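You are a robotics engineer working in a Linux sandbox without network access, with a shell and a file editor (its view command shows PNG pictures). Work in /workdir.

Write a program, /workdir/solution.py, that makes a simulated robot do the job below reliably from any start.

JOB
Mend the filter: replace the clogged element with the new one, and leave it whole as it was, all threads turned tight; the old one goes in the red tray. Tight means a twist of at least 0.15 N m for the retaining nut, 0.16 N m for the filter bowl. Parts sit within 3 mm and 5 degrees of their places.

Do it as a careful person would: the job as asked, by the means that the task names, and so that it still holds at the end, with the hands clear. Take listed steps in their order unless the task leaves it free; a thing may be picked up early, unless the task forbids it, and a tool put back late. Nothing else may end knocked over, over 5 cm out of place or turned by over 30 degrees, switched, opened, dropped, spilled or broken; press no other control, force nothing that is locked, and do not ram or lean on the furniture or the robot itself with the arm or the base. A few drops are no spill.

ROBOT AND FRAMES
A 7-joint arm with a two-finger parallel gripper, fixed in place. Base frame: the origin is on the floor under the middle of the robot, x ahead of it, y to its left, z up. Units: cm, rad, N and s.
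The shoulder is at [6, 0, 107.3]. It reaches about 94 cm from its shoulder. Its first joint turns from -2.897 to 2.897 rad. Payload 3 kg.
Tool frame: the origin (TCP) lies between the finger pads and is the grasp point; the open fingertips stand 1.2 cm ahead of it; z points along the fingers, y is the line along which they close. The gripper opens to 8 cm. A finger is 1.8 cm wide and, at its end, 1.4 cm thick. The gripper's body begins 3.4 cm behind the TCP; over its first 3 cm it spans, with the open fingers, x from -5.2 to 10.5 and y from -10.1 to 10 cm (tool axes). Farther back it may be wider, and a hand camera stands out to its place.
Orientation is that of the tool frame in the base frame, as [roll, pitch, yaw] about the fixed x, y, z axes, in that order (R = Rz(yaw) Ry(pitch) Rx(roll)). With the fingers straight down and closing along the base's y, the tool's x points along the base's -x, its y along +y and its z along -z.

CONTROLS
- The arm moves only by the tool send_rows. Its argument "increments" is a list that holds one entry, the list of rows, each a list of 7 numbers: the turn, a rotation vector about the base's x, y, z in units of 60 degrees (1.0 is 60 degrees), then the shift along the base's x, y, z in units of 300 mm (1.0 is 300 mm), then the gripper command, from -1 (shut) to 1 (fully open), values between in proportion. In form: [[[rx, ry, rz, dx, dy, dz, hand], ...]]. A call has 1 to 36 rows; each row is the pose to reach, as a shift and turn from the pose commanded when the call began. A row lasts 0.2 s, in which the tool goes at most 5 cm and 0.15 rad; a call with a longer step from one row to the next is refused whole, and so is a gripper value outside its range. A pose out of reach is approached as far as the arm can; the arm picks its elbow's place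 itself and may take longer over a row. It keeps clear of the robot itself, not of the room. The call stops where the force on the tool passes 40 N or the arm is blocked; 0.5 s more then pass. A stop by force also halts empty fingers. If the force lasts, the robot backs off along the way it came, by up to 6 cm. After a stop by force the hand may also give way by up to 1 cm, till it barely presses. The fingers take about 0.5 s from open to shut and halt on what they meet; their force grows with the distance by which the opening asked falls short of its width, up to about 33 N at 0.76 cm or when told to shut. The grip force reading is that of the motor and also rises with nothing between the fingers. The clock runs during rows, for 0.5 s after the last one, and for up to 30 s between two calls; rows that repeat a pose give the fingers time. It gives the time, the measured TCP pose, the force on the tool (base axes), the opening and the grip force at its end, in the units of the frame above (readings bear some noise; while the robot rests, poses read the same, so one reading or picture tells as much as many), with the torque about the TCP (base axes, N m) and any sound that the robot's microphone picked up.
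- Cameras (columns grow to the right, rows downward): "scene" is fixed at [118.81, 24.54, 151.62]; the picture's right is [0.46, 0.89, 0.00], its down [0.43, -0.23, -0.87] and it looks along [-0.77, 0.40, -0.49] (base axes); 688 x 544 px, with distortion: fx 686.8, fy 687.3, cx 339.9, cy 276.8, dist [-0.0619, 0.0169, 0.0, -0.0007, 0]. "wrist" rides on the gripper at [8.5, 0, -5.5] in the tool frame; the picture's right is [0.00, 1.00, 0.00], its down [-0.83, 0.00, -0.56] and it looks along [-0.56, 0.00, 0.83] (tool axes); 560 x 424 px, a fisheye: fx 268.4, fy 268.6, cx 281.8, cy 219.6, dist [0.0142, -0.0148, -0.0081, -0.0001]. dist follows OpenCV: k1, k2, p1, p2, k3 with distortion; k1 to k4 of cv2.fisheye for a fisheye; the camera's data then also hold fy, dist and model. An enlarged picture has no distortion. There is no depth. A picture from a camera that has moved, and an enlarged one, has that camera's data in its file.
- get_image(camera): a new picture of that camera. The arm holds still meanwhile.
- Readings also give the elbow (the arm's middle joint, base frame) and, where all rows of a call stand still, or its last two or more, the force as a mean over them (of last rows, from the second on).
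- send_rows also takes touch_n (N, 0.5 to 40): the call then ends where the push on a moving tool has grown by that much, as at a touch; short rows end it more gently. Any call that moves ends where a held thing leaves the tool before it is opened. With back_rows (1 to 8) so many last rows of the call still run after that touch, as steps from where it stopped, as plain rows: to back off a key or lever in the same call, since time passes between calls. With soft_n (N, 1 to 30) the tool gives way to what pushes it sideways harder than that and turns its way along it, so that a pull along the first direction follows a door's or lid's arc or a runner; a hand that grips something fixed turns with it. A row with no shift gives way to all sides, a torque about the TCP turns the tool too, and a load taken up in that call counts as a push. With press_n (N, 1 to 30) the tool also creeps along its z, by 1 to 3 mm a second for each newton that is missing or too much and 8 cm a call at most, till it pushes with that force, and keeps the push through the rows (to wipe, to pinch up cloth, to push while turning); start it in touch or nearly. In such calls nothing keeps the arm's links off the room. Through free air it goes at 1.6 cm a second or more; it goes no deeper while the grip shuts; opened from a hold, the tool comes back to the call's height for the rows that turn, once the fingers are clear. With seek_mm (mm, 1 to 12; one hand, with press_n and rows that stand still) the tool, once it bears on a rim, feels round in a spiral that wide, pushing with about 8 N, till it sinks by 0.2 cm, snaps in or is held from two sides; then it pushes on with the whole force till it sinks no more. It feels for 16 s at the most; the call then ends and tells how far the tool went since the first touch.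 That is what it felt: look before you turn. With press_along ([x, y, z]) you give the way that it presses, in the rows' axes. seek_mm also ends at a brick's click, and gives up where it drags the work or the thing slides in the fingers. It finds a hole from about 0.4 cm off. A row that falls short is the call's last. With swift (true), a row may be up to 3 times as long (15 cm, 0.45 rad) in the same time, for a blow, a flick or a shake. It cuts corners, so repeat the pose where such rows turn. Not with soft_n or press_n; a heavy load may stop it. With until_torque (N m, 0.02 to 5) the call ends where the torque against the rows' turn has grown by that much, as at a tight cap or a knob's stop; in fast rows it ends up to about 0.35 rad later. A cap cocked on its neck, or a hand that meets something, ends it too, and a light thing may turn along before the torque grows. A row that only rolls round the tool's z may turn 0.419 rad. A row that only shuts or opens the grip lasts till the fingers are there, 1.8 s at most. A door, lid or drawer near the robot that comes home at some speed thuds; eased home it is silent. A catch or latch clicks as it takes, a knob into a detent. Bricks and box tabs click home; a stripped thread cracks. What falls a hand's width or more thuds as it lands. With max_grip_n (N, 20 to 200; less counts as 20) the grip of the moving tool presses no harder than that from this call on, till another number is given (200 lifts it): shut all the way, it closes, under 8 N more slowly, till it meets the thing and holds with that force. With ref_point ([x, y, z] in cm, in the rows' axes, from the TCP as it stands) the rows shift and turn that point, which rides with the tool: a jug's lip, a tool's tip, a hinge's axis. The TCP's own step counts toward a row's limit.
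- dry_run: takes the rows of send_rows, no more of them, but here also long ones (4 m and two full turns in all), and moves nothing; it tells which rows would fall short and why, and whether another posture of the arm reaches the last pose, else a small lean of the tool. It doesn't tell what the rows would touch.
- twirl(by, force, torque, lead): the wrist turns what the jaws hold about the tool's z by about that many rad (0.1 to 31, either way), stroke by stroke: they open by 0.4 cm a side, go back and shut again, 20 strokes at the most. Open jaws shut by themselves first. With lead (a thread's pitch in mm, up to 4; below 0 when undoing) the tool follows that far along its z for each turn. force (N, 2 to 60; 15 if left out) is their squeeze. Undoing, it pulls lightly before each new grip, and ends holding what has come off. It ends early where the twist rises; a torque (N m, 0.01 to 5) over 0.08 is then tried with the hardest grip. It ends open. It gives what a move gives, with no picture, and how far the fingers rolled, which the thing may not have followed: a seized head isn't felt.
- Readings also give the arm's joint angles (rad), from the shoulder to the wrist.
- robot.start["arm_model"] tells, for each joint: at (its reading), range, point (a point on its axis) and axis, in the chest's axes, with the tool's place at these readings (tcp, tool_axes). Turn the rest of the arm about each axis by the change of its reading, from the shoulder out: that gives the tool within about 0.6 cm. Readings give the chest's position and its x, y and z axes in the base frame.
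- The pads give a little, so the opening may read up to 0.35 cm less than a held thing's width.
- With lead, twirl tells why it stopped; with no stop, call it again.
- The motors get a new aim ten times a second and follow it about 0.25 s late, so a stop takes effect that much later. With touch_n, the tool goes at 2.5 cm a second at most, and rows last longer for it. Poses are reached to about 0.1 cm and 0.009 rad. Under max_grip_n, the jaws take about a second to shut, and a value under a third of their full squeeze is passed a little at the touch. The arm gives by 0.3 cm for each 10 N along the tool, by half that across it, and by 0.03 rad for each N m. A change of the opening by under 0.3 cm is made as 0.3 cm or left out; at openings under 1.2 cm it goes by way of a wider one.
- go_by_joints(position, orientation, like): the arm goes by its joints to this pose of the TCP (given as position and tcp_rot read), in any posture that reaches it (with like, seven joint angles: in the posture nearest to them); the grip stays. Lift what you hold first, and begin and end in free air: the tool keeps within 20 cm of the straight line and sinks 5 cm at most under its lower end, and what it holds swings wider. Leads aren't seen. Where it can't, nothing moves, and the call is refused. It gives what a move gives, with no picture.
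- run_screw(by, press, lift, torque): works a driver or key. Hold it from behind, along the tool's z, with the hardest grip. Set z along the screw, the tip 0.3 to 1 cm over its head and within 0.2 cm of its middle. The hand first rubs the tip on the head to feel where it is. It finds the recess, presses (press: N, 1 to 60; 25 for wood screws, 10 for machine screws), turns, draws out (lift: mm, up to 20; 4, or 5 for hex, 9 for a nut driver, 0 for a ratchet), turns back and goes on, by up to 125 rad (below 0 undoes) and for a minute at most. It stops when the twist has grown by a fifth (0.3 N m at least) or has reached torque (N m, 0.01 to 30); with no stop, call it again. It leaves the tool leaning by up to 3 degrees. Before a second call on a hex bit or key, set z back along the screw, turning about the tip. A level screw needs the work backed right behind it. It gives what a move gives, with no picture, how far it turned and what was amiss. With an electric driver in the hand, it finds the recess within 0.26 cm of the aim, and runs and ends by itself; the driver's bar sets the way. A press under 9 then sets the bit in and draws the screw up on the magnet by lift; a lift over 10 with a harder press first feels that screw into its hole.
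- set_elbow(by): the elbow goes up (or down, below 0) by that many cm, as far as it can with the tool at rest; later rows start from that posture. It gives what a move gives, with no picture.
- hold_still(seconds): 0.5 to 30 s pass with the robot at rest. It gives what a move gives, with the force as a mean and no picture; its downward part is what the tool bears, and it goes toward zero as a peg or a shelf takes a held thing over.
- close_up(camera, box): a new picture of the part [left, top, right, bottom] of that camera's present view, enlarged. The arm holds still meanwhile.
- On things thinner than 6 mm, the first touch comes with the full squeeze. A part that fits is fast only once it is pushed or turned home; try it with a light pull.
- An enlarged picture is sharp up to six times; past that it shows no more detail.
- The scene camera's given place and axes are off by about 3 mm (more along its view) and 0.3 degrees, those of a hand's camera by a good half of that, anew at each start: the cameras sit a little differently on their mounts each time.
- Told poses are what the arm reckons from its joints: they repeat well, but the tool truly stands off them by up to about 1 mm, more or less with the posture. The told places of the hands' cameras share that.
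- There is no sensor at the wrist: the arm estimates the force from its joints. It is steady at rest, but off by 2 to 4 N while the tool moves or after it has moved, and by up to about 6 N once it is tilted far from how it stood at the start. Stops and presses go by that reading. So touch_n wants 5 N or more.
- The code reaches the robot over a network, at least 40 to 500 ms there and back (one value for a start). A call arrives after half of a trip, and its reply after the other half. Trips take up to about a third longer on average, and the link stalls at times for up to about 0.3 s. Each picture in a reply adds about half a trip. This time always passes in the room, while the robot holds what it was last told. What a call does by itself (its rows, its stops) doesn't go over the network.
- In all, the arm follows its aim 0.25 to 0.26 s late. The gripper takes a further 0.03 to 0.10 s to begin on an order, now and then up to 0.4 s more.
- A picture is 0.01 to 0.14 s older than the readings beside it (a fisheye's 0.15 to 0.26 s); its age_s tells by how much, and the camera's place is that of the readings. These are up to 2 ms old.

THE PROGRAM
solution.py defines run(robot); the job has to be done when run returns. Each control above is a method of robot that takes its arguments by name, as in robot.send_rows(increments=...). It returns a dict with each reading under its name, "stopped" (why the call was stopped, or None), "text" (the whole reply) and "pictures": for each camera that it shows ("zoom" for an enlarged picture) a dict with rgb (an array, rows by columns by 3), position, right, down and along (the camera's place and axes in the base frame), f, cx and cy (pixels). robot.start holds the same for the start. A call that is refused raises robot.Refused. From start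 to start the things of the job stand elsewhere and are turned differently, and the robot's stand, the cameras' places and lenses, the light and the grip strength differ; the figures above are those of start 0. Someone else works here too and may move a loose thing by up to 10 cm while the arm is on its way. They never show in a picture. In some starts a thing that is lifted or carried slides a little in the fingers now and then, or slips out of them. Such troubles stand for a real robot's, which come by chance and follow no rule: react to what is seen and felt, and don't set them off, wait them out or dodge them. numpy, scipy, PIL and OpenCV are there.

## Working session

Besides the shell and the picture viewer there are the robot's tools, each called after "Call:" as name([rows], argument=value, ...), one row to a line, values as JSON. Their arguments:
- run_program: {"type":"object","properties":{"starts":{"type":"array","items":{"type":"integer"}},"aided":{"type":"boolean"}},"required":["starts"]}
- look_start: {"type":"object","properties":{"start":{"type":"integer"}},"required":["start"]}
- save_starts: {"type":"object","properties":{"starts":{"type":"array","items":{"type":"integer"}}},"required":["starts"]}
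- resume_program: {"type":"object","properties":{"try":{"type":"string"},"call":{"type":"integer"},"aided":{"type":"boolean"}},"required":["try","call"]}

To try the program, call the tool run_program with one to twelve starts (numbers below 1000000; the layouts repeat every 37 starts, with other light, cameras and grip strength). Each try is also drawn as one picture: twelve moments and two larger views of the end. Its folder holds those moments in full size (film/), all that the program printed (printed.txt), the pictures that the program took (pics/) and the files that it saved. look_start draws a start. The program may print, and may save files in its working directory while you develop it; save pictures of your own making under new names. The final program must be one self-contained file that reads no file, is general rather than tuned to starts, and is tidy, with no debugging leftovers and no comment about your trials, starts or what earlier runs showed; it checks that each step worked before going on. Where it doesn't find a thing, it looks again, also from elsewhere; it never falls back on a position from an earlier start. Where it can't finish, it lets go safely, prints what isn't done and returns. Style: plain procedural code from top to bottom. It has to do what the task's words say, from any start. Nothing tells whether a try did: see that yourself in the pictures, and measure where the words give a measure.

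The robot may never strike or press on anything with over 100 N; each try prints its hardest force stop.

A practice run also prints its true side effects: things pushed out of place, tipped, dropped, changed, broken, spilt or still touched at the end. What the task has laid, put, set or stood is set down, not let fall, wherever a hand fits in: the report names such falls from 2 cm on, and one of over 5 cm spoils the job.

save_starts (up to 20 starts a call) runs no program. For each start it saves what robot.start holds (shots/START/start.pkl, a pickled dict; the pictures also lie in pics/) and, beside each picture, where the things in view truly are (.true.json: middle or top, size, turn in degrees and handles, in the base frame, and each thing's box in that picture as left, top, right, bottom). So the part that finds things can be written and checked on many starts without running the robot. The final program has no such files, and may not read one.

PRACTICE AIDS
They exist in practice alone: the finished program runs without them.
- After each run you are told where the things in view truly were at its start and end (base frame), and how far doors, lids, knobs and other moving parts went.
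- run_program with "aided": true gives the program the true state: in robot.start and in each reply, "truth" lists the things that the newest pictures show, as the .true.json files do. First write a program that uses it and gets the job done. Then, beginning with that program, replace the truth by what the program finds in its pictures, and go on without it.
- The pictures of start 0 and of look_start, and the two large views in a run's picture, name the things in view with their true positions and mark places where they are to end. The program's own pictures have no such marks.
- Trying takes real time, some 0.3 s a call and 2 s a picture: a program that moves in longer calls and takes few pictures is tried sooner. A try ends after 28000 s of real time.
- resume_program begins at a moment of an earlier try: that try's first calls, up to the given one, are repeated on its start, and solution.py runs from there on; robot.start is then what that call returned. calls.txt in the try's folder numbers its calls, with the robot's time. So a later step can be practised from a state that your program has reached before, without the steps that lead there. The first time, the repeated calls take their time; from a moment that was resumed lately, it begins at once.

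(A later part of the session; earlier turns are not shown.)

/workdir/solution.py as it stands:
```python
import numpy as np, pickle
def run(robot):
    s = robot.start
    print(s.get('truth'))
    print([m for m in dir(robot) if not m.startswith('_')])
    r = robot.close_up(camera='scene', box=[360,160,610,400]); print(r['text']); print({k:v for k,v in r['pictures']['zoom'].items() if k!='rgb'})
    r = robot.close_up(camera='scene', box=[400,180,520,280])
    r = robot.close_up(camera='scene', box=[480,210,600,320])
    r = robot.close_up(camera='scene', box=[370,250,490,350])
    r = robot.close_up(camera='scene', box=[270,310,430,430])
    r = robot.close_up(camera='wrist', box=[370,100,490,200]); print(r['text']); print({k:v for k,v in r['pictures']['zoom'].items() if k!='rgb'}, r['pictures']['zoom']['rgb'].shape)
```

View /workdir/v/a.png

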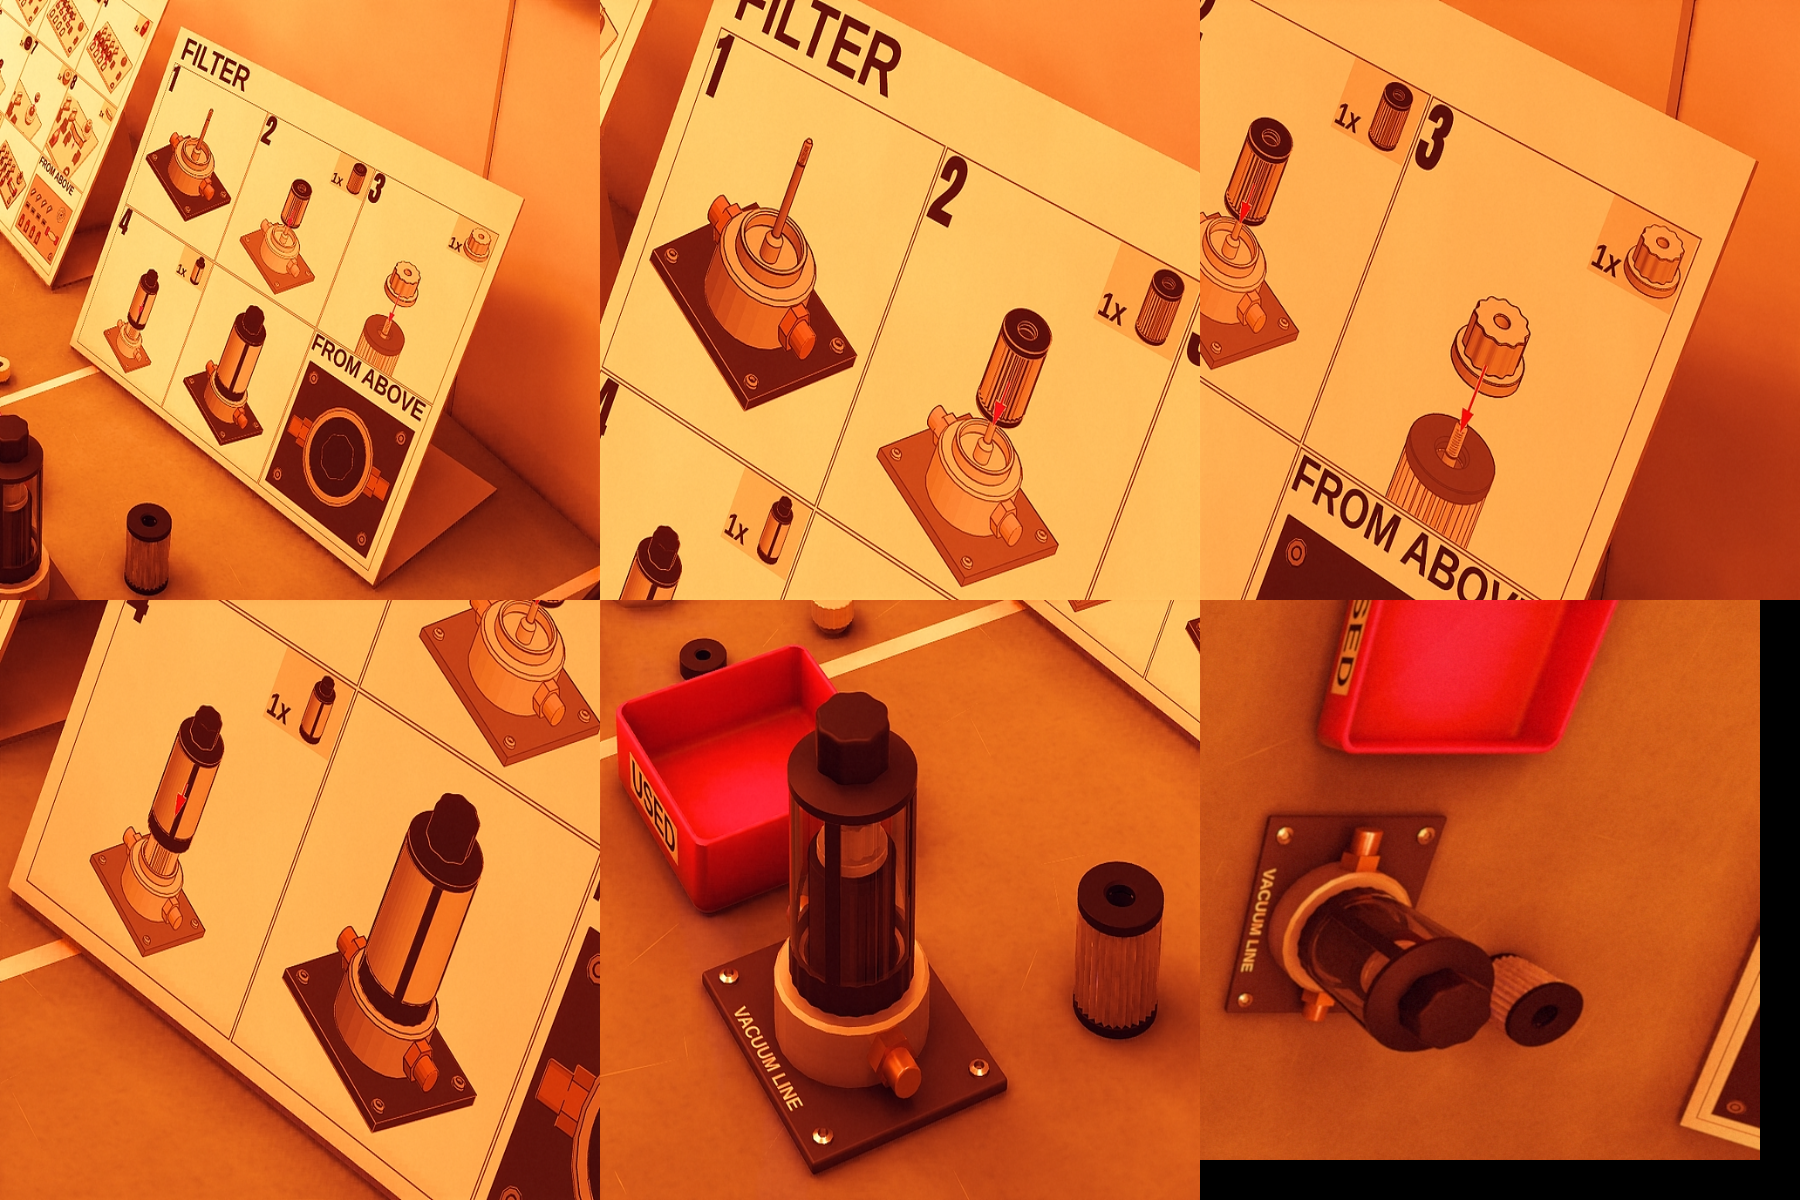

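```bash
cd /workdir; cat > lib0.py <<'EOF'
import numpy as np, pickle
from scipy.spatial.transform import Rotation as Rot
S = {}
def down(yaw):
    return Rot.from_euler('xyz', [np.pi, 0, yaw])
def note(r, tag=''):
    if 'position' in r:
        S['r'] = r
    print(tag, '|', ' '.join(l for l in r['text'].split('\n') if not l.startswith(('chest', 'elbow'))), '| stopped', r['stopped'], list(r.get('pictures', {})))
    return r
def pose():
    return np.array(S['r']['position']), Rot.from_euler('xyz', S['r']['tcp_rot'])
def move(robot, p=None, R=None, hand=None, step=4.5, rest=0, tag='move', **kw):
    p0, R0 = pose()
    p = p0 if p is None else np.array(p, float)
    R = R0 if R is None else R
    if hand is not None: S['hand'] = hand
    rv = (R * R0.inv()).as_rotvec()
    n = int(max(1, np.ceil(np.linalg.norm(p - p0) / step), np.ceil(np.linalg.norm(rv) / 0.14)))
    rows = [[*(rv * k / n / (np.pi / 3)), *((p - p0) * k / n / 30), S['hand']] for k in range(1, n + 1)]
    rows += [rows[-1]] * rest
    return note(robot.send_rows(increments=[[[float(v) for v in row] for row in rows]], **kw), tag)
def truth(r, name):
    for t in r.get('truth', []):
        if t['name'] == name: return t
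def show(r):
    for t in r.get('truth', []): print('    ', t)
EOF
cat > body.py <<'EOF'
def run(robot):
    S['r'] = robot.start; S['hand'] = 1
    c = np.array(truth(robot.start, 'filter bowl')['centre'])
    yaw = -np.pi/2
    move(robot, [c[0], c[1], 100], down(yaw))
    r = robot.get_image(camera='wrist'); print(r['text'], r.keys())
    move(robot, [c[0], c[1], 92], down(yaw))
    robot.get_image(camera='wrist')
    robot.close_up(camera='wrist', box=[180,150,380,350])
    move(robot, [c[0], c[1], 87.6], down(yaw), step=1.5)
    robot.get_image(camera='wrist')
    move(robot, hand=-1, rest=3)
    robot.get_image(camera='wrist')
    r = note(robot.twirl(by=-6.28, force=30, lead=-2), 'twirl')
    show(robot.get_image(camera='scene'))
    r = note(robot.twirl(by=-12, force=30, lead=-2), 'twirl')
    show(robot.get_image(camera='scene'))
    robot.get_image(camera='wrist')
EOF
cat lib0.py body.py > solution.py
```

```text
(no output)
```

Call:
run_program(starts=[0], aided=true)

```text
start 0: the program ran to its end; ended at 101 s after 14 calls; force stops 0; side effects: none; picture: runs/004_start0/film.png
truly, at the start (base frame, cm): new element middle [38.8, 79.9, 76.6], turned 54.0 degrees; retaining nut middle [34.7, 68.0, 83.3], turned 0.0 degrees; filter bowl middle [34.7, 68.0, 82.7], turned 0.0 degrees; clogged element middle [34.7, 68.0, 79.8], turned 0.0 degrees; red tray top [19.7, 70.0, 74.4], turned 180.0 degrees
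truly, at the end (base frame, cm): new element middle [38.8, 79.9, 76.6], turned 54.0 degrees; retaining nut middle [34.7, 68.0, 83.3], turned 0.0 degrees; filter bowl middle [34.7, 68.0, 83.3], turned -32.0 degrees; clogged element middle [34.7, 68.0, 79.8], turned 0.0 degrees; red tray top [19.7, 70.0, 74.4], turned 180.0 degrees; waste tray middle [19.7, 70.0, 75.7], turned 0.0 degrees; clamp ring middle [9.0, 72.0, 74.4], turned 180.0 degrees; rotor nut middle [9.0, 80.0, 74.8], turned 0.0 degrees; long scan lens middle [3.5, 64.5, 75.3], turned 0.0 degrees; air supply lever middle [66.2, 79.0, 81.7], turned to 0.0 degrees (shut 0.0, open 90.0); lens clip middle [4.5, 57.0, 74.9], turned 0.0 degrees; leaflet middle [26.9, 102.7, 87.3], turned 11.0 degrees; hose plug middle [68.3, 69.2, 74.7], turned -88.0 degrees; polygon mirror middle [0.5, 72.0, 74.6], turned 0.0 degrees; hose plug middle [68.3, 61.4, 74.7], turned -88.0 degrees; beam sensor middle [0.5, 80.0, 75.5], turned 0.0 degrees
truly, parts that move: air supply lever turns from 0 (shut) to 90 (open) degrees: 0 at the start, 0 to 0 on the way, 0 at the end
1 position: [34.71, 67.96, 88.28] tcp_rot: [3.135, 0.007, 1.0] force: [0.4, -1.0, 1.5] mean force: [0.4, -1.03, 1.44] ft_torque: [-0.14, -0.01, 0.07] opening: 5.09 finger_force: 0.1 joint angles: [0.707, 0.941, 0.679, 1.316, -0.611, 1.101, -2.679] fingers rolled: -12.008 strokes: 5 | stopped None []
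     {'name': 'new element', 'centre': [38.8, 79.9, 76.6], 'size': [4.0, 3.9, 5.2], 'yaw': 54.0, 'tilt': 0, 'foot_top_z': [74.0, 79.2]}
     {'name': 'retaining nut', 'centre': [34.7, 68.0, 83.3], 'size': [3.2, 3.0, 1.8], 'yaw': 0.0, 'tilt': 0, 'foot_top_z': [82.4, 84.2]}
     {'name': 'filter bowl', 'centre': [34.7, 68.0, 83.3], 'size': [5.8, 5.8, 11.0], 'yaw': -32.0, 'tilt': 0, 'foot_top_z': [77.8, 88.8]}
     {'name': 'clogged element', 'centre': [34.7, 68.0, 79.8], 'size': [4.0, 3.9, 5.2], 'yaw': 0.0, 'tilt': 0, 'foot_top_z': [77.2, 82.4]}
     {'name': 'red tray', 'top': [19.7, 70.0, 74.4], 'size': [10.4, 10.4], 'yaw': 180.0}
     {'name': 'waste tray', 'centre': [19.7, 70.0, 75.7], 'size': [11.0, 11.0, 3.5], 'yaw': 0.0, 'tilt': 0, 'foot_top_z': [74.0, 77.5]}
     {'name': 'clamp ring', 'centre': [9.0, 72.0, 74.4], 'size': [2.6, 2.5, 0.8], 'yaw': 180.0, 'tilt': 0, 'foot_top_z': [74.0, 74.8]}
     {'name': 'rotor nut', 'centre': [9.0, 80.0, 74.8], 'size': [2.4, 2.4, 1.6], 'yaw': 0.0, 'tilt': 0, 'foot_top_z': [74.0, 75.6]}
     {'name': 'long scan lens', 'centre': [3.5, 64.5, 75.3], 'size': [9.0, 2.4, 2.6], 'yaw': 0.0, 'tilt': 0, 'foot_top_z': [74.0, 76.6]}
     {'name': 'air supply lever', 'centre': [66.2, 79.0, 81.7], 'handles': [[66.2, 78.0, 81.7]], 'moves': 'turns', 'axis': [0.0, 0.0, -1.0], 'pivot': [66.2, 82.0, 81.0], 'now': 0.0, 'shut_open': [0.0, 90.0]}
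     {'name': 'lens clip', 'centre': [4.5, 57.0, 74.9], 'size': [1.4, 3.0, 1.8], 'yaw': 0.0, 'tilt': 0, 'foot_top_z': [74.0, 75.8]}
     {'name': 'leaflet', 'centre': [26.9, 102.7, 87.3], 'size': [42.0, 19.3, 26.5], 'yaw': 11.0, 'tilt': 0, 'foot_top_z': [74.0, 100.5]}
     {'name': 'hose plug', 'centre': [68.3, 69.2, 74.7], 'size': [1.4, 1.6, 5.0], 'yaw': -88.0, 'tilt': 90, 'foot_top_z': [74.0, 75.4]}
     {'name': 'polygon mirror', 'centre': [0.5, 72.0, 74.6], 'size': [5.4, 5.4, 1.2], 'yaw': 0.0, 'tilt': 0, 'foot_top_z': [74.0, 75.2]}
     {'name': 'hose plug', 'centre': [68.3, 61.4, 74.7], 'size': [1.4, 1.6, 5.0], 'yaw': -88.0, 'tilt': 90, 'foot_top_z': [74.0, 75.4]}
     {'name': 'beam sensor', 'centre': [0.5, 80.0, 75.5], 'size': [1.8, 1.8, 3.0], 'yaw': 0.0, 'tilt': 0, 'foot_top_z': [74.0, 77.0]}
```

```bash
cd /workdir; grep -v "^     " runs/004_start0/printed.txt; grep "filter bowl" runs/004_start0/printed.txt; cat runs/004_start0/calls.txt; ls runs/004_start0/pics
```

```text
move | time_s: 3.0 position: [34.64, 67.96, 99.99] tcp_rot: [3.138, -0.002, -1.571] force: [-0.5, -0.1, 0.6] ft_torque: [-0.1, -0.2, 0.07] opening: 8.0 finger_force: 0.0 joint angles: [1.059, 0.682, 0.161, 1.262, -0.106, 1.21, -0.349] joints allow a turn about the tool's z of: [2.618, -3.491] | stopped None []
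taken dict_keys(['stopped', 'text', 'taken', 'truth', 'pictures'])
move | time_s: 4.3 position: [34.65, 68.02, 91.98] tcp_rot: [3.14, 0.0, -1.573] force: [-0.3, -1.1, 0.2] ft_torque: [0.17, -0.16, 0.06] opening: 8.0 finger_force: 0.0 joint angles: [1.082, 0.756, 0.122, 1.34, -0.094, 1.049, -0.351] joints allow a turn about the tool's z of: [2.618, -3.491] | stopped None []
move | time_s: 5.9 position: [34.77, 68.07, 87.67] tcp_rot: [3.14, 0.002, -1.572] force: [-0.4, 0.0, 1.3] ft_torque: [0.04, -0.06, 0.06] opening: 8.0 finger_force: 0.1 joint angles: [1.082, 0.817, 0.12, 1.351, -0.103, 0.977, -0.346] joints allow a turn about the tool's z of: [2.618, -3.665] | stopped None []
move | time_s: 7.9 position: [34.72, 68.06, 87.66] tcp_rot: [-3.136, -0.002, -1.572] force: [-2.9, 0.8, 1.3] mean force: [-2.08, 0.48, 1.12] ft_torque: [0.11, -0.08, 0.0] opening: 3.3 finger_force: 33.5 joint angles: [1.086, 0.817, 0.117, 1.353, -0.108, 0.979, -0.342] joints allow a turn about the tool's z of: [2.618, -3.665] | stopped None []
twirl | time_s: 39.9 position: [34.72, 68.02, 87.87] tcp_rot: [-3.135, -0.009, 1.559] force: [-0.4, 0.0, 0.3] mean force: [-0.45, -0.08, 0.33] ft_torque: [-0.07, -0.15, -0.08] opening: 5.09 finger_force: 0.0 joint angles: [0.681, 0.953, 0.707, 1.332, -0.632, 1.08, -3.231] fingers rolled: -6.283 strokes: 4 | stopped None []
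twirl | time_s: 100.1 position: [34.71, 67.96, 88.28] tcp_rot: [3.135, 0.007, 1.0] force: [0.4, -1.0, 1.5] mean force: [0.4, -1.03, 1.44] ft_torque: [-0.14, -0.01, 0.07] opening: 5.09 finger_force: 0.1 joint angles: [0.707, 0.941, 0.679, 1.316, -0.611, 1.101, -2.679] fingers rolled: -12.008 strokes: 5 | stopped None []
     {'name': 'filter bowl', 'centre': [34.7, 68.0, 82.9], 'size': [5.8, 5.8, 11.0], 'yaw': 0.0, 'tilt': 0, 'foot_top_z': [77.4, 88.4]}
     {'name': 'filter bowl', 'centre': [34.7, 68.0, 83.3], 'size': [5.8, 5.8, 11.0], 'yaw': -32.0, 'tilt': 0, 'foot_top_z': [77.8, 88.8]}
1 3.0 s send_rows
2 3.1 s get_image
3 4.3 s send_rows
4 4.4 s get_image
5 4.6 s close_up
6 5.9 s send_rows
7 6.0 s get_image
8 7.9 s send_rows
9 8.0 s get_image
10 39.9 s twirl
11 40.0 s get_image
12 100.1 s twirl
13 100.2 s get_image
14 100.4 s get_image
000_scene.json
000_scene.png
000_wrist.json
000_wrist.png
002_wrist.json
002_wrist.png
004_wrist.json
004_wrist.png
005_zoom.json
005_zoom.png
008_wrist.json
008_wrist.png
010_wrist.json
010_wrist.png
013_scene.json
013_scene.png
016_scene.json
016_scene.png
017_wrist.json
017_wrist.png
```

View /workdir/runs/004_start0/film.png

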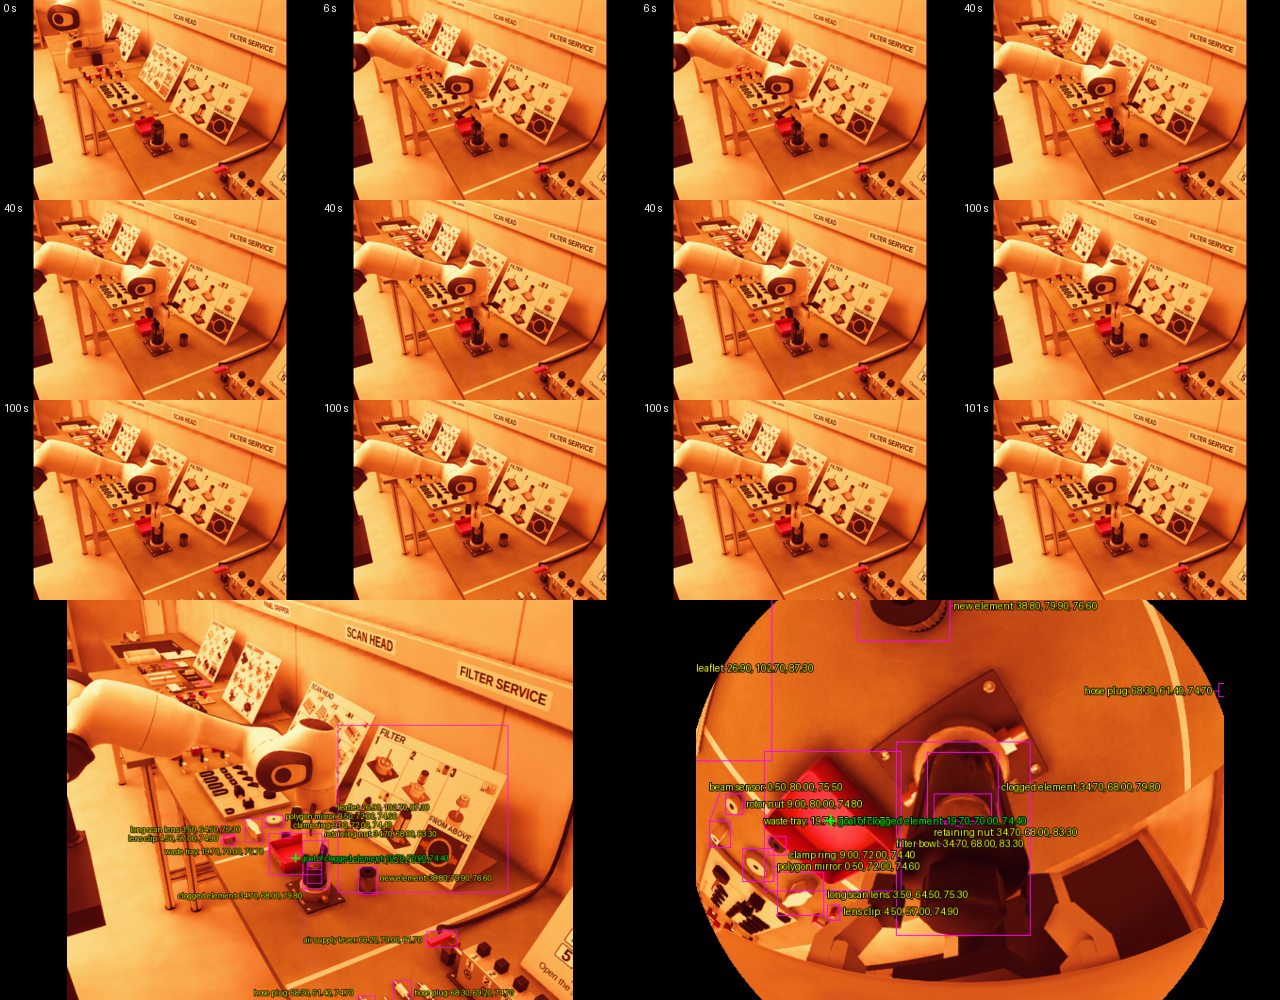

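```bash
cd /workdir; cat > mont.py <<'EOF'
import sys,cv2,numpy as np,os
def mont(fs,out,cols=3,scale=1.0,gamma=1.0):
    ims=[cv2.imread(f) if isinstance(f,str) else f for f in fs]
    H=max(i.shape[0] for i in ims);W=max(i.shape[1] for i in ims)
    o=[]
    for f,i in zip(fs,ims):
        if gamma!=1: i=(255*(i/255.)**gamma).astype(np.uint8)
        i=cv2.copyMakeBorder(i,0,H-i.shape[0],0,W-i.shape[1],0)
        if isinstance(f,str): cv2.putText(i,os.path.basename(f)[:-4],(5,18),0,0.6,(0,255,0),1)
        o.append(i)
    while len(o)%cols: o.append(np.zeros_like(o[0]))
    m=np.vstack([np.hstack(o[r:r+cols]) for r in range(0,len(o),cols)])
    if scale!=1: m=cv2.resize(m,None,fx=scale,fy=scale,interpolation=cv2.INTER_AREA)
    cv2.imwrite(out,m)
if __name__=='__main__':
    cols=int(os.environ.get('C',3)); mont(sys.argv[1:],os.environ.get('O','v/a.png'),cols,float(os.environ.get('S',1)),float(os.environ.get('G',1)))
EOF
P=runs/004_start0/pics; python3 mont.py $P/002_wrist.png $P/004_wrist.png $P/005_zoom.png $P/008_wrist.png $P/010_wrist.png $P/017_wrist.png; cat $P/004_wrist.json; cat $P/005_zoom.json
```

```text
{"position": [34.65, 59.54, 97.48], "right": [-1.0, 0.0035, 0.002], "down": [0.004, 0.826, 0.5637], "along": [0.0003, 0.5637, -0.826], "f": 268.4, "cx": 281.8, "cy": 219.6, "fy": 268.6, "dist": [0.0142, -0.0148, -0.0081, -0.0001], "model": "fisheye", "age_s": 0.236}{"position": [34.65, 59.54, 97.49], "right": [-1.0, 0.0035, 0.0019], "down": [0.004, 0.8258, 0.5639], "along": [0.0004, 0.5639, -0.8258], "f": 657.7, "cx": 285.5, "cy": 188.6, "age_s": 0.24}
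```

View /workdir/v/a.png

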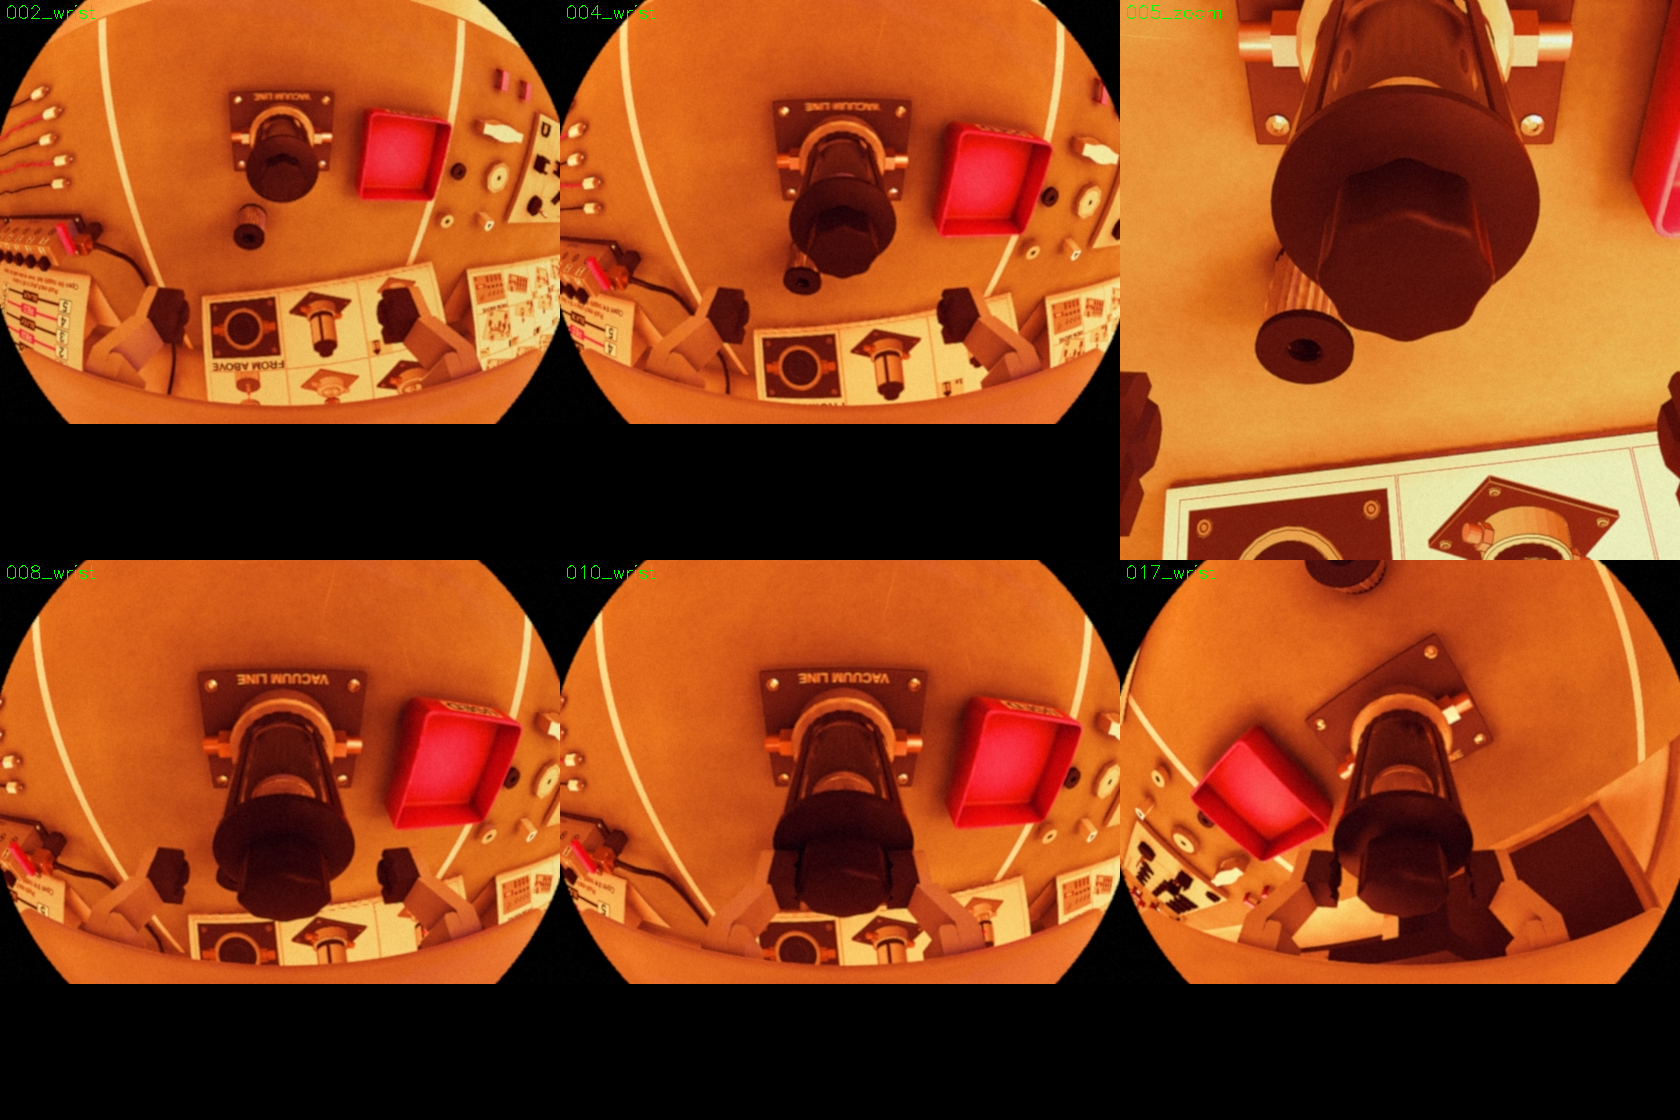

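```bash
cd /workdir; sed -i "s/    for t in r.get('truth', \[\]): print('    ', t)/    for t in r.get('truth', []):\n        if t['name'] in ('new element','retaining nut','filter bowl','clogged element'): print('    ', t['name'], t['centre'], t['yaw'], t['tilt'])/" lib0.py; cat > body.py <<'EOF'
def run(robot):
    S['r'] = robot.start; S['hand'] = 0.27
    r = note(robot.hold_still(seconds=0.5))
    c = np.array([34.7, 68.0])
    r = note(robot.twirl(by=-25, force=30, lead=-2), 'twirl')
    show(robot.get_image(camera='scene'))
    robot.get_image(camera='wrist')
    if r['finger_force'] < 5: return
    S['hand'] = -1
    p, R = pose()
    move(robot, p + [0,0,1.5], step=0.5, rest=2)
    show(robot.get_image(camera='scene'))
    move(robot, p + [0,0,10], step=1.5, rest=2)
    show(robot.get_image(camera='scene'))
    robot.get_image(camera='wrist')
    robot.close_up(camera='scene', box=[270,310,430,430])
EOF
cat lib0.py body.py > solution.py
```

```text
(no output)
```

Call:
resume_program(try="runs/004_start0", call=12, aided=true)

```text
start 0: the program ran to its end; ended at 123 s after 10 calls; force stops 0; side effects: filter bowl is still touched; picture: runs/005_start0/film.png
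truly, at the start (base frame, cm): new element middle [38.8, 79.9, 76.6], turned 54.0 degrees; retaining nut middle [34.7, 68.0, 83.3], turned 0.0 degrees; filter bowl middle [34.7, 68.0, 82.7], turned 0.0 degrees; clogged element middle [34.7, 68.0, 79.8], turned 0.0 degrees; red tray top [19.7, 70.0, 74.4], turned 180.0 degrees
truly, at the end (base frame, cm): new element middle [38.8, 79.9, 76.6], turned 54.0 degrees; retaining nut middle [34.7, 68.0, 83.3], turned 0.0 degrees; filter bowl middle [34.8, 68.0, 93.7], turned -172.0 degrees; clogged element middle [34.7, 68.0, 79.8], turned 0.0 degrees; red tray top [19.7, 70.0, 74.4], turned 180.0 degrees; waste tray middle [19.7, 70.0, 75.7], turned 0.0 degrees; clamp ring middle [9.0, 72.0, 74.4], turned 180.0 degrees; rotor nut middle [9.0, 80.0, 74.8], turned 0.0 degrees; air supply lever middle [66.2, 79.0, 81.7], turned to 0.0 degrees (shut 0.0, open 90.0); leaflet middle [26.9, 102.7, 87.3], turned 11.0 degrees; long scan lens middle [3.5, 64.5, 75.3], turned 0.0 degrees; lens clip middle [4.5, 57.0, 74.9], turned 0.0 degrees; hose plug middle [68.3, 69.2, 74.7], turned -88.0 degrees; hose plug middle [68.3, 61.4, 74.7], turned -88.0 degrees; polygon mirror middle [0.5, 72.0, 74.6], turned 0.0 degrees; beam sensor middle [0.5, 80.0, 75.5], turned 0.0 degrees
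truly, parts that move: air supply lever turns from 0 (shut) to 90 (open) degrees: 0 at the start, 0 to 0 on the way, 0 at the end
 | time_s: 101.2 position: [34.7, 67.97, 88.27] tcp_rot: [3.135, 0.007, 1.0] force: [0.4, -1.0, 1.4] mean force: [0.42, -1.0, 1.45] ft_torque: [-0.12, 0.01, 0.04] opening: 5.09 finger_force: 0.1 joint angles: [0.707, 0.941, 0.679, 1.316, -0.611, 1.103, -2.679] | stopped None []
twirl | time_s: 118.3 position: [34.72, 68.09, 88.77] tcp_rot: [3.138, 0.006, 1.703] force: [-0.1, -0.4, -0.4] ft_torque: [-0.16, -0.14, 0.02] opening: 3.3 finger_force: 32.9 joint angles: [0.648, 0.979, 0.782, 1.309, -0.707, 1.138, -3.344] fingers rolled: -3.84 strokes: 2 stopped: it has come off its thread and is still held | stopped it has come off its thread and is still held []
     new element [38.8, 79.9, 76.6] 54.0 0
     retaining nut [34.7, 68.0, 83.3] 0.0 0
     filter bowl [34.7, 68.0, 83.8] -172.0 1
     clogged element [34.7, 68.0, 79.8] 0.0 0
move | time_s: 120.3 position: [34.73, 68.08, 90.37] tcp_rot: [3.138, 0.006, 1.703] force: [-0.5, -0.7, -0.4] mean force: [-0.52, -0.7, -0.28] ft_torque: [0.14, -0.05, -0.09] opening: 3.3 finger_force: 33.2 joint angles: [0.644, 0.958, 0.792, 1.304, -0.695, 1.161, -3.349] joints allow a turn about the tool's z of: [5.934, -0.349] | stopped None []
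     new element [38.8, 79.9, 76.6] 54.0 0
     retaining nut [34.7, 68.0, 83.3] 0.0 0
     filter bowl [34.7, 68.0, 85.3] -172.0 1
     clogged element [34.7, 68.0, 79.8] 0.0 0
move | time_s: 122.7 position: [34.74, 68.1, 98.68] tcp_rot: [3.138, 0.006, 1.703] force: [-0.1, -0.8, -0.4] mean force: [-0.08, -0.73, -0.17] ft_torque: [-0.01, -0.2, -0.06] opening: 3.3 finger_force: 33.3 joint angles: [0.641, 0.869, 0.838, 1.239, -0.635, 1.299, -3.384] joints allow a turn about the tool's z of: [5.76, -0.349] | stopped None []
     new element [38.8, 79.9, 76.6] 54.0 0
     retaining nut [34.7, 68.0, 83.3] 0.0 0
     filter bowl [34.8, 68.0, 93.7] -172.0 1
     clogged element [34.7, 68.0, 79.8] 0.0 0
```

```bash
cd /workdir; cat runs/005_start0/calls.txt | tail -12; cat > body.py <<'EOF'
def run(robot):
    S['r'] = robot.start; S['hand'] = -1
    r = note(robot.hold_still(seconds=0.5))
    c = np.array([34.7, 68.0])
    yaw = -np.pi/2
    move(robot, R=down(2.9), step=3)
    park = np.array([48, 64.])
    move(robot, [*park, 98.7], down(yaw), step=3)
    move(robot, [*park, 85.6], step=3, rest=2)
    robot.get_image(camera='wrist')
    move(robot, [*park, 83.8], step=0.3, touch_n=6)
    show(robot.get_image(camera='scene'))
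    move(robot, hand=0.6, rest=3)
    move(robot, [*park, 97], step=3)
    show(robot.get_image(camera='wrist'))
    move(robot, [*c, 97], step=3)
    move(robot, [*c, 89], step=3, rest=1)
    robot.get_image(camera='wrist')
    robot.close_up(camera='wrist', box=[200,150,360,310])
    robot.close_up(camera='scene', box=[300,330,380,410])
    move(robot, [*c, 84.0], step=1.5, hand=0.2, rest=1)
    robot.get_image(camera='wrist')
    move(robot, hand=-1, rest=3)
    robot.get_image(camera='wrist')
    r = note(robot.twirl(by=-6.28, force=30, lead=-1), 'twirl')
    show(robot.get_image(camera='scene'))
    r = note(robot.twirl(by=-30, force=30, lead=-1), 'twirl')
    show(robot.get_image(camera='scene'))
    robot.get_image(camera='wrist')
EOF
cat lib0.py body.py > solution.py
```

```text
11 40.0 s get_image
12 100.1 s twirl
13 101.2 s hold_still
14 118.3 s twirl
15 118.5 s get_image
16 118.6 s get_image
17 120.3 s send_rows
18 120.4 s get_image
19 122.7 s send_rows
20 122.8 s get_image
21 123.0 s get_image
22 123.2 s close_up
```

Call:
resume_program(try="runs/005_start0", call=19, aided=true)

```text
start 0: the program crashed; ended at 127 s after 6 calls; force stops 0; side effects: filter bowl is still touched; picture: runs/006_start0/film.png
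truly, at the start (base frame, cm): new element middle [38.8, 79.9, 76.6], turned 54.0 degrees; retaining nut middle [34.7, 68.0, 83.3], turned 0.0 degrees; filter bowl middle [34.7, 68.0, 82.7], turned 0.0 degrees; clogged element middle [34.7, 68.0, 79.8], turned 0.0 degrees; red tray top [19.7, 70.0, 74.4], turned 180.0 degrees
truly, at the end (base frame, cm): new element middle [38.8, 79.9, 76.6], turned 54.0 degrees; retaining nut middle [34.7, 68.0, 83.3], turned 0.0 degrees; filter bowl middle [35.5, 67.8, 93.2], turned -147.0 degrees; clogged element middle [34.7, 68.0, 79.8], turned 0.0 degrees; red tray top [19.7, 70.0, 74.4], turned 180.0 degrees; waste tray middle [19.7, 70.0, 75.7], turned 0.0 degrees; clamp ring middle [9.0, 72.0, 74.4], turned 180.0 degrees; air supply lever middle [66.2, 79.0, 81.7], turned to 0.0 degrees (shut 0.0, open 90.0); rotor nut middle [9.0, 80.0, 74.8], turned 0.0 degrees; leaflet middle [26.9, 102.7, 87.3], turned 11.0 degrees; long scan lens middle [3.5, 64.5, 75.3], turned 0.0 degrees; lens clip middle [4.5, 57.0, 74.9], turned 0.0 degrees; hose plug middle [68.3, 69.2, 74.7], turned -88.0 degrees; hose plug middle [68.3, 61.4, 74.7], turned -88.0 degrees; polygon mirror middle [0.5, 72.0, 74.6], turned 0.0 degrees; hose plug middle [70.7, 65.3, 74.7], turned -88.0 degrees
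truly, parts that move: air supply lever turns from 0 (shut) to 90 (open) degrees: 0 at the start, 0 to 0 on the way, 0 at the end
 time_s: 123.8 position: [34.74, 68.09, 98.7] tcp_rot: [3.138, 0.005, 1.703] force: [-0.1, -0.8, -0.4] mean force: [-0.14, -0.83, -0.35] ft_torque: [-0.02, -0.21, -0.06] opening: 3.3 finger_force: 33.5 joint angles: [0.641, 0.869, 0.838, 1.239, -0.635, 1.299, -3.384] | stopped None []
move | time_s: 125.4 position: [34.77, 68.09, 98.72] tcp_rot: [-3.14, 0.003, 2.143] force: [-0.8, -0.1, 0.1] ft_torque: [-0.13, -0.23, 0.01] opening: 3.3 finger_force: 33.1 joint angles: [0.449, 1.328, 1.552, 1.187, -1.339, 1.648, -3.643] out of reach, approached as far as the arm can: row 4 (row 4: joint 7 at its end (1 is at the shoulder); short by 0.0 cm and 0.087 rad) joints allow a turn about the tool's z of: [5.76, 0.0] | stopped None []
move | time_s: 126.2 position: [34.79, 68.11, 98.72] tcp_rot: [3.14, 0.005, 2.152] force: [-0.9, -0.3, 0.2] ft_torque: [0.06, -0.34, 0.09] opening: 3.3 finger_force: 32.9 joint angles: [0.452, 1.401, 1.649, 1.185, -1.445, 1.709, -3.641] out of reach, approached as far as the arm can: row 1 (row 1: joint 7 at its end (1 is at the shoulder); short by 0.7 cm and 0.122 rad) joints allow a turn about the tool's z of: [5.76, 0.0] | stopped None []
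move | time_s: 127.1 position: [35.45, 67.85, 98.15] tcp_rot: [3.141, 0.005, 2.15] force: [-0.5, -0.1, -0.7] ft_torque: [-0.05, -0.26, -0.03] opening: 3.3 finger_force: 32.8 joint angles: [0.457, 1.518, 1.789, 1.189, -1.607, 1.796, -3.646] out of reach, approached as far as the arm can: row 1 (row 1: joint 7 at its end (1 is at the shoulder); short by 1.8 cm and 0.0 rad) joints allow a turn about the tool's z of: [5.585, 0.0] | stopped None []
Traceback (most recent call last):
  File "solution.py", line 39, in run
    move(robot, [*park, 83.8], step=0.3, touch_n=6)
    ~~~~^^^^^^^^^^^^^^^^^^^^^^^^^^^^^^^^^^^^^^^^^^^
  File "solution.py", line 22, in move
    return note(robot.send_rows(increments=[[[float(v) for v in row] for row in rows]], **kw), tag)
                ~~~~~~~~~~~~~~~^^^^^^^^^^^^^^^^^^^^^^^^^^^^^^^^^^^^^^^^^^^^^^^^^^^^^^^^^^^^^^
Refused: the rows must be a list of 1 to 36 entries
```

```bash
cd /workdir; cat > lib0.py <<'EOF'
import numpy as np, pickle
from scipy.spatial.transform import Rotation as Rot
S = {}
def down(yaw):
    return Rot.from_euler('xyz', [np.pi, 0, yaw])
def note(r, tag=''):
    if 'position' in r:
        S['r'] = r
    print(tag, '|', ' '.join(l for l in r['text'].split('\n') if not l.startswith(('chest', 'elbow', 'joints allow'))), '| stopped', r['stopped'])
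    return r
def pose():
    return np.array(S['r']['position']), Rot.from_euler('xyz', S['r']['tcp_rot'])
def wrap(a, mid=0):
    return (a - mid + np.pi) % (2*np.pi) - np.pi + mid
def az(p):
    return np.arctan2(p[1], p[0]-6)
def move(robot, p=None, yaw=None, hand=None, step=4.5, rest=0, tag='move', **kw):
    p0, R0 = pose()
    y0 = S['r']['tcp_rot'][2]
    p = p0 if p is None else np.array(p, float)
    if yaw is None: dy = 0
    else:
        w0 = wrap(az(p0) + np.pi - y0, S['r']['joint angles'][6])
        w1 = wrap(az(p) + np.pi - yaw, -0.785)
        dy = (az(p) - az(p0)) - (w1 - w0)
    if hand is not None: S['hand'] = hand
    n = int(max(1, np.ceil(np.linalg.norm(p - p0) / step), np.ceil(abs(dy) / 0.14)))
    done = 0
    while done < n:
        pa, Ra = pose()
        m = min(n - done, 20)
        rows = []
        for k in range(done + 1, done + m + 1):
            rv = (down(y0 + dy * k / n) * Ra.inv()).as_rotvec()
            rows.append([*(rv / (np.pi / 3)), *((p0 + (p - p0) * k / n - pa) / 30), S['hand']])
        done += m
        if done == n: rows += [rows[-1]] * rest
        r = note(robot.send_rows(increments=[[[float(v) for v in row] for row in rows]], **kw), tag)
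        if r['stopped']: break
    return r
def truth(r, name):
    for t in r.get('truth', []):
        if t['name'] == name: return t
def show(r):
    for t in r.get('truth', []):
        if t['name'] in ('new element','retaining nut','filter bowl','clogged element'): print('    ', t['name'], t['centre'], t['yaw'], t['tilt'])
EOF
sed -i '/move(robot, R=down(2.9), step=3)/d; s/down(yaw), step=3)/yaw, step=3)/' body.py; cat lib0.py body.py > solution.py
```

```text
(no output)
```

Call:
resume_program(try="runs/005_start0", call=19, aided=true)

```text
start 0: the program ran to its end; ended at 241 s after 24 calls; force stops 0; side effects: none; picture: runs/007_start0/film.png
truly, at the start (base frame, cm): new element middle [38.8, 79.9, 76.6], turned 54.0 degrees; retaining nut middle [34.7, 68.0, 83.3], turned 0.0 degrees; filter bowl middle [34.7, 68.0, 82.7], turned 0.0 degrees; clogged element middle [34.7, 68.0, 79.8], turned 0.0 degrees; red tray top [19.7, 70.0, 74.4], turned 180.0 degrees
truly, at the end (base frame, cm): new element middle [38.8, 79.9, 76.6], turned 54.0 degrees; retaining nut middle [34.7, 68.0, 83.6], turned 172.0 degrees; filter bowl middle [48.1, 64.0, 79.5], turned 0.0 degrees; clogged element middle [34.7, 68.0, 79.8], turned 0.0 degrees; red tray top [19.7, 70.0, 74.4], turned 180.0 degrees; waste tray middle [19.7, 70.0, 75.7], turned 0.0 degrees; clamp ring middle [9.0, 72.0, 74.4], turned 180.0 degrees; long scan lens middle [3.5, 64.5, 75.3], turned 0.0 degrees; lens clip middle [4.5, 57.0, 74.9], turned 0.0 degrees; air supply lever middle [66.2, 79.0, 81.7], turned to 0.0 degrees (shut 0.0, open 90.0); leaflet middle [26.9, 102.7, 87.3], turned 11.0 degrees; hose plug middle [68.3, 69.2, 74.7], turned -88.0 degrees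; polygon mirror middle [0.5, 72.0, 74.6], turned 0.0 degrees; hose plug middle [68.3, 61.4, 74.7], turned -88.0 degrees; hose plug middle [70.7, 65.3, 74.7], turned -88.0 degrees; hose plug middle [70.7, 73.1, 74.7], turned -88.0 degrees
truly, parts that move: air supply lever turns from 0 (shut) to 90 (open) degrees: 0 at the start, 0 to 0 on the way, 0 at the end
74, 1.155, -0.265, 1.026, -0.464] | stopped None
move | time_s: 137.2 position: [47.92, 63.95, 96.95] tcp_rot: [3.14, 0.0, -1.571] force: [-0.5, 0.3, -0.6] ft_torque: [0.03, -0.23, 0.04] opening: 6.4 finger_force: 0.0 joint angles: [0.808, 0.841, 0.3, 1.091, -0.234, 1.241, -0.482] | stopped None
     new element [38.8, 79.9, 76.6] 54.0 0
     retaining nut [34.7, 68.0, 83.3] 0.0 0
     filter bowl [48.1, 64.0, 79.5] 0.0 0
     clogged element [34.7, 68.0, 79.8] 0.0 0
move | time_s: 139.0 position: [34.85, 68.0, 97.02] tcp_rot: [-3.14, 0.0, -1.574] force: [-0.2, 0.4, 0.8] ft_torque: [-0.02, -0.2, 0.07] opening: 6.4 finger_force: 0.1 joint angles: [0.934, 0.728, 0.337, 1.293, -0.246, 1.159, -0.278] | stopped None
move | time_s: 140.4 position: [34.62, 68.06, 89.01] tcp_rot: [-3.141, 0.0, -1.573] force: [-1.6, 0.1, 1.0] ft_torque: [-0.07, -0.37, 0.02] opening: 6.4 finger_force: 0.1 joint angles: [0.942, 0.82, 0.319, 1.346, -0.272, 1.018, -0.262] | stopped None
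move | time_s: 142.6 position: [34.77, 67.95, 84.03] tcp_rot: [-3.141, 0.0, -1.573] force: [-0.3, -0.3, 0.6] ft_torque: [0.01, -0.12, 0.06] opening: 4.8 finger_force: 0.1 joint angles: [0.948, 0.894, 0.302, 1.349, -0.291, 0.941, -0.253] | stopped None
move | time_s: 144.3 position: [34.72, 67.95, 84.03] tcp_rot: [-3.141, 0.0, -1.573] force: [-0.4, -0.3, 0.8] mean force: [-0.35, -0.37, 0.74] ft_torque: [0.02, -0.15, 0.07] opening: 3.07 finger_force: 33.0 joint angles: [0.949, 0.894, 0.302, 1.349, -0.291, 0.941, -0.253] | stopped None
twirl | time_s: 167.9 position: [34.71, 68.03, 84.07] tcp_rot: [3.14, 0.0, 1.569] force: [-0.8, -1.2, 0.8] mean force: [-0.78, -1.19, 0.79] ft_torque: [0.05, -0.3, 0.13] opening: 4.74 finger_force: 0.0 joint angles: [0.651, 1.052, 0.768, 1.311, -0.756, 1.073, -3.19] fingers rolled: -6.283 strokes: 3 | stopped None
     new element [38.8, 79.9, 76.6] 54.0 0
     retaining nut [34.7, 68.0, 83.4] -18.0 0
     filter bowl [48.1, 64.0, 79.5] 0.0 0
     clogged element [34.7, 68.0, 79.8] 0.0 0
twirl | time_s: 241.0 position: [34.7, 68.01, 84.58] tcp_rot: [-3.14, 0.0, 1.731] force: [-1.0, 0.0, 0.8] mean force: [-1.06, 0.03, 0.79] ft_torque: [-0.12, -0.19, -0.09] opening: 4.54 finger_force: 0.0 joint angles: [0.646, 1.047, 0.777, 1.312, -0.756, 1.082, -3.355] fingers rolled: -15.882 strokes: 6 | stopped None
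     new element [38.8, 79.9, 76.6] 54.0 0
     retaining nut [34.7, 68.0, 83.6] 172.0 0
     filter bowl [48.1, 64.0, 79.5] 0.0 0
     clogged element [34.7, 68.0, 79.8] 0.0 0
```

```bash
cd /workdir; head -12 runs/007_start0/printed.txt; tail -26 runs/007_start0/calls.txt; P=runs/007_start0/pics; ls $P | grep png; python3 mont.py $(ls $P/*wrist.png $P/*zoom.png | tail -9)
```

```text
 | time_s: 123.8 position: [34.74, 68.09, 98.7] tcp_rot: [3.138, 0.005, 1.703] force: [-0.1, -0.8, -0.4] mean force: [-0.14, -0.83, -0.35] ft_torque: [-0.02, -0.21, -0.06] opening: 3.3 finger_force: 33.5 joint angles: [0.641, 0.869, 0.838, 1.239, -0.635, 1.299, -3.384] | stopped None
move | time_s: 128.4 position: [45.83, 64.7, 98.78] tcp_rot: [3.14, 0.0, -1.025] force: [-0.7, -0.6, -0.2] ft_torque: [-0.09, -0.18, -0.08] opening: 3.3 finger_force: 32.9 joint angles: [0.78, 0.82, 0.391, 1.101, -0.295, 1.272, -0.974] | stopped None
move | time_s: 129.8 position: [47.92, 64.06, 98.71] tcp_rot: [-3.14, -0.002, -1.565] force: [-1.2, -0.4, -1.0] ft_torque: [-0.01, -0.29, -0.04] opening: 3.3 finger_force: 32.8 joint angles: [0.815, 0.836, 0.3, 1.056, -0.232, 1.281, -0.49] | stopped None
move | time_s: 131.8 position: [47.97, 63.96, 85.54] tcp_rot: [-3.14, 0.0, -1.572] force: [-0.3, -0.1, 0.2] mean force: [-0.13, -0.15, -0.14] ft_torque: [-0.14, -0.19, -0.04] opening: 3.3 finger_force: 33.4 joint angles: [0.815, 0.972, 0.274, 1.155, -0.264, 1.047, -0.464] | stopped None
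move | time_s: 134.0 position: [48.04, 64.01, 84.53] tcp_rot: [3.14, -0.004, -1.572] force: [-0.4, -0.3, 0.2] ft_torque: [-0.06, -0.1, 0.17] opening: 3.3 finger_force: 32.9 joint angles: [0.817, 0.995, 0.272, 1.14, -0.264, 1.044, -0.466] stopped in row 6: the force on the tool changed by as much as was asked; the commanded pose now lies on the row's line, as far along as the tool got | stopped stopped in row 6: the force on the tool changed by as much as was asked; the commanded pose now lies on the row's line, as far along as the tool got
     new element [38.8, 79.9, 76.6] 54.0 0
     retaining nut [34.7, 68.0, 83.3] 0.0 0
     filter bowl [48.1, 64.0, 79.5] 0.0 0
     clogged element [34.7, 68.0, 79.8] 0.0 0
move | time_s: 135.6 position: [48.03, 64.0, 84.53] tcp_rot: [-3.14, 0.005, -1.572] force: [0.0, -0.2, 0.4] mean force: [-0.02, -0.16, 0.38] ft_torque: [-0.05, -0.13, -0.03] opening: 6.4 finger_force: 0.0 joint angles: [0.813, 0.988, 0.274, 1.155, -0.265, 1.026, -0.464] | stopped None
move | time_s: 137.2 position: [47.92, 63.95, 96.95] tcp_rot: [3.14, 0.0, -1.571] force: [-0.5, 0.3, -0.6] ft_torque: [0.03, -0.23, 0.04] opening: 6.4 finger_force: 0.0 joint angles: [0.808, 0.841, 0.3, 1.091, -0.234, 1.241, -0.482] | stopped None
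     new element [38.8, 79.9, 76.6] 54.0 0
18 120.4 s get_image
19 122.7 s send_rows
20 123.8 s hold_still
21 128.4 s send_rows
22 129.8 s send_rows
23 131.8 s send_rows
24 132.0 s get_image
25 134.0 s send_rows
26 134.1 s get_image
27 135.6 s send_rows
28 137.2 s send_rows
29 137.3 s get_image
30 139.0 s send_rows
31 140.4 s send_rows
32 140.5 s get_image
33 140.7 s close_up
34 140.9 s close_up
35 142.6 s send_rows
36 142.7 s get_image
37 144.3 s send_rows
38 144.5 s get_image
39 167.9 s twirl
40 168.0 s get_image
41 241.0 s twirl
42 241.1 s get_image
43 241.3 s get_image
033_wrist.png
035_scene.png
038_wrist.png
041_wrist.png
042_zoom.png
043_zoom.png
046_wrist.png
048_wrist.png
051_scene.png
054_scene.png
055_wrist.png
```

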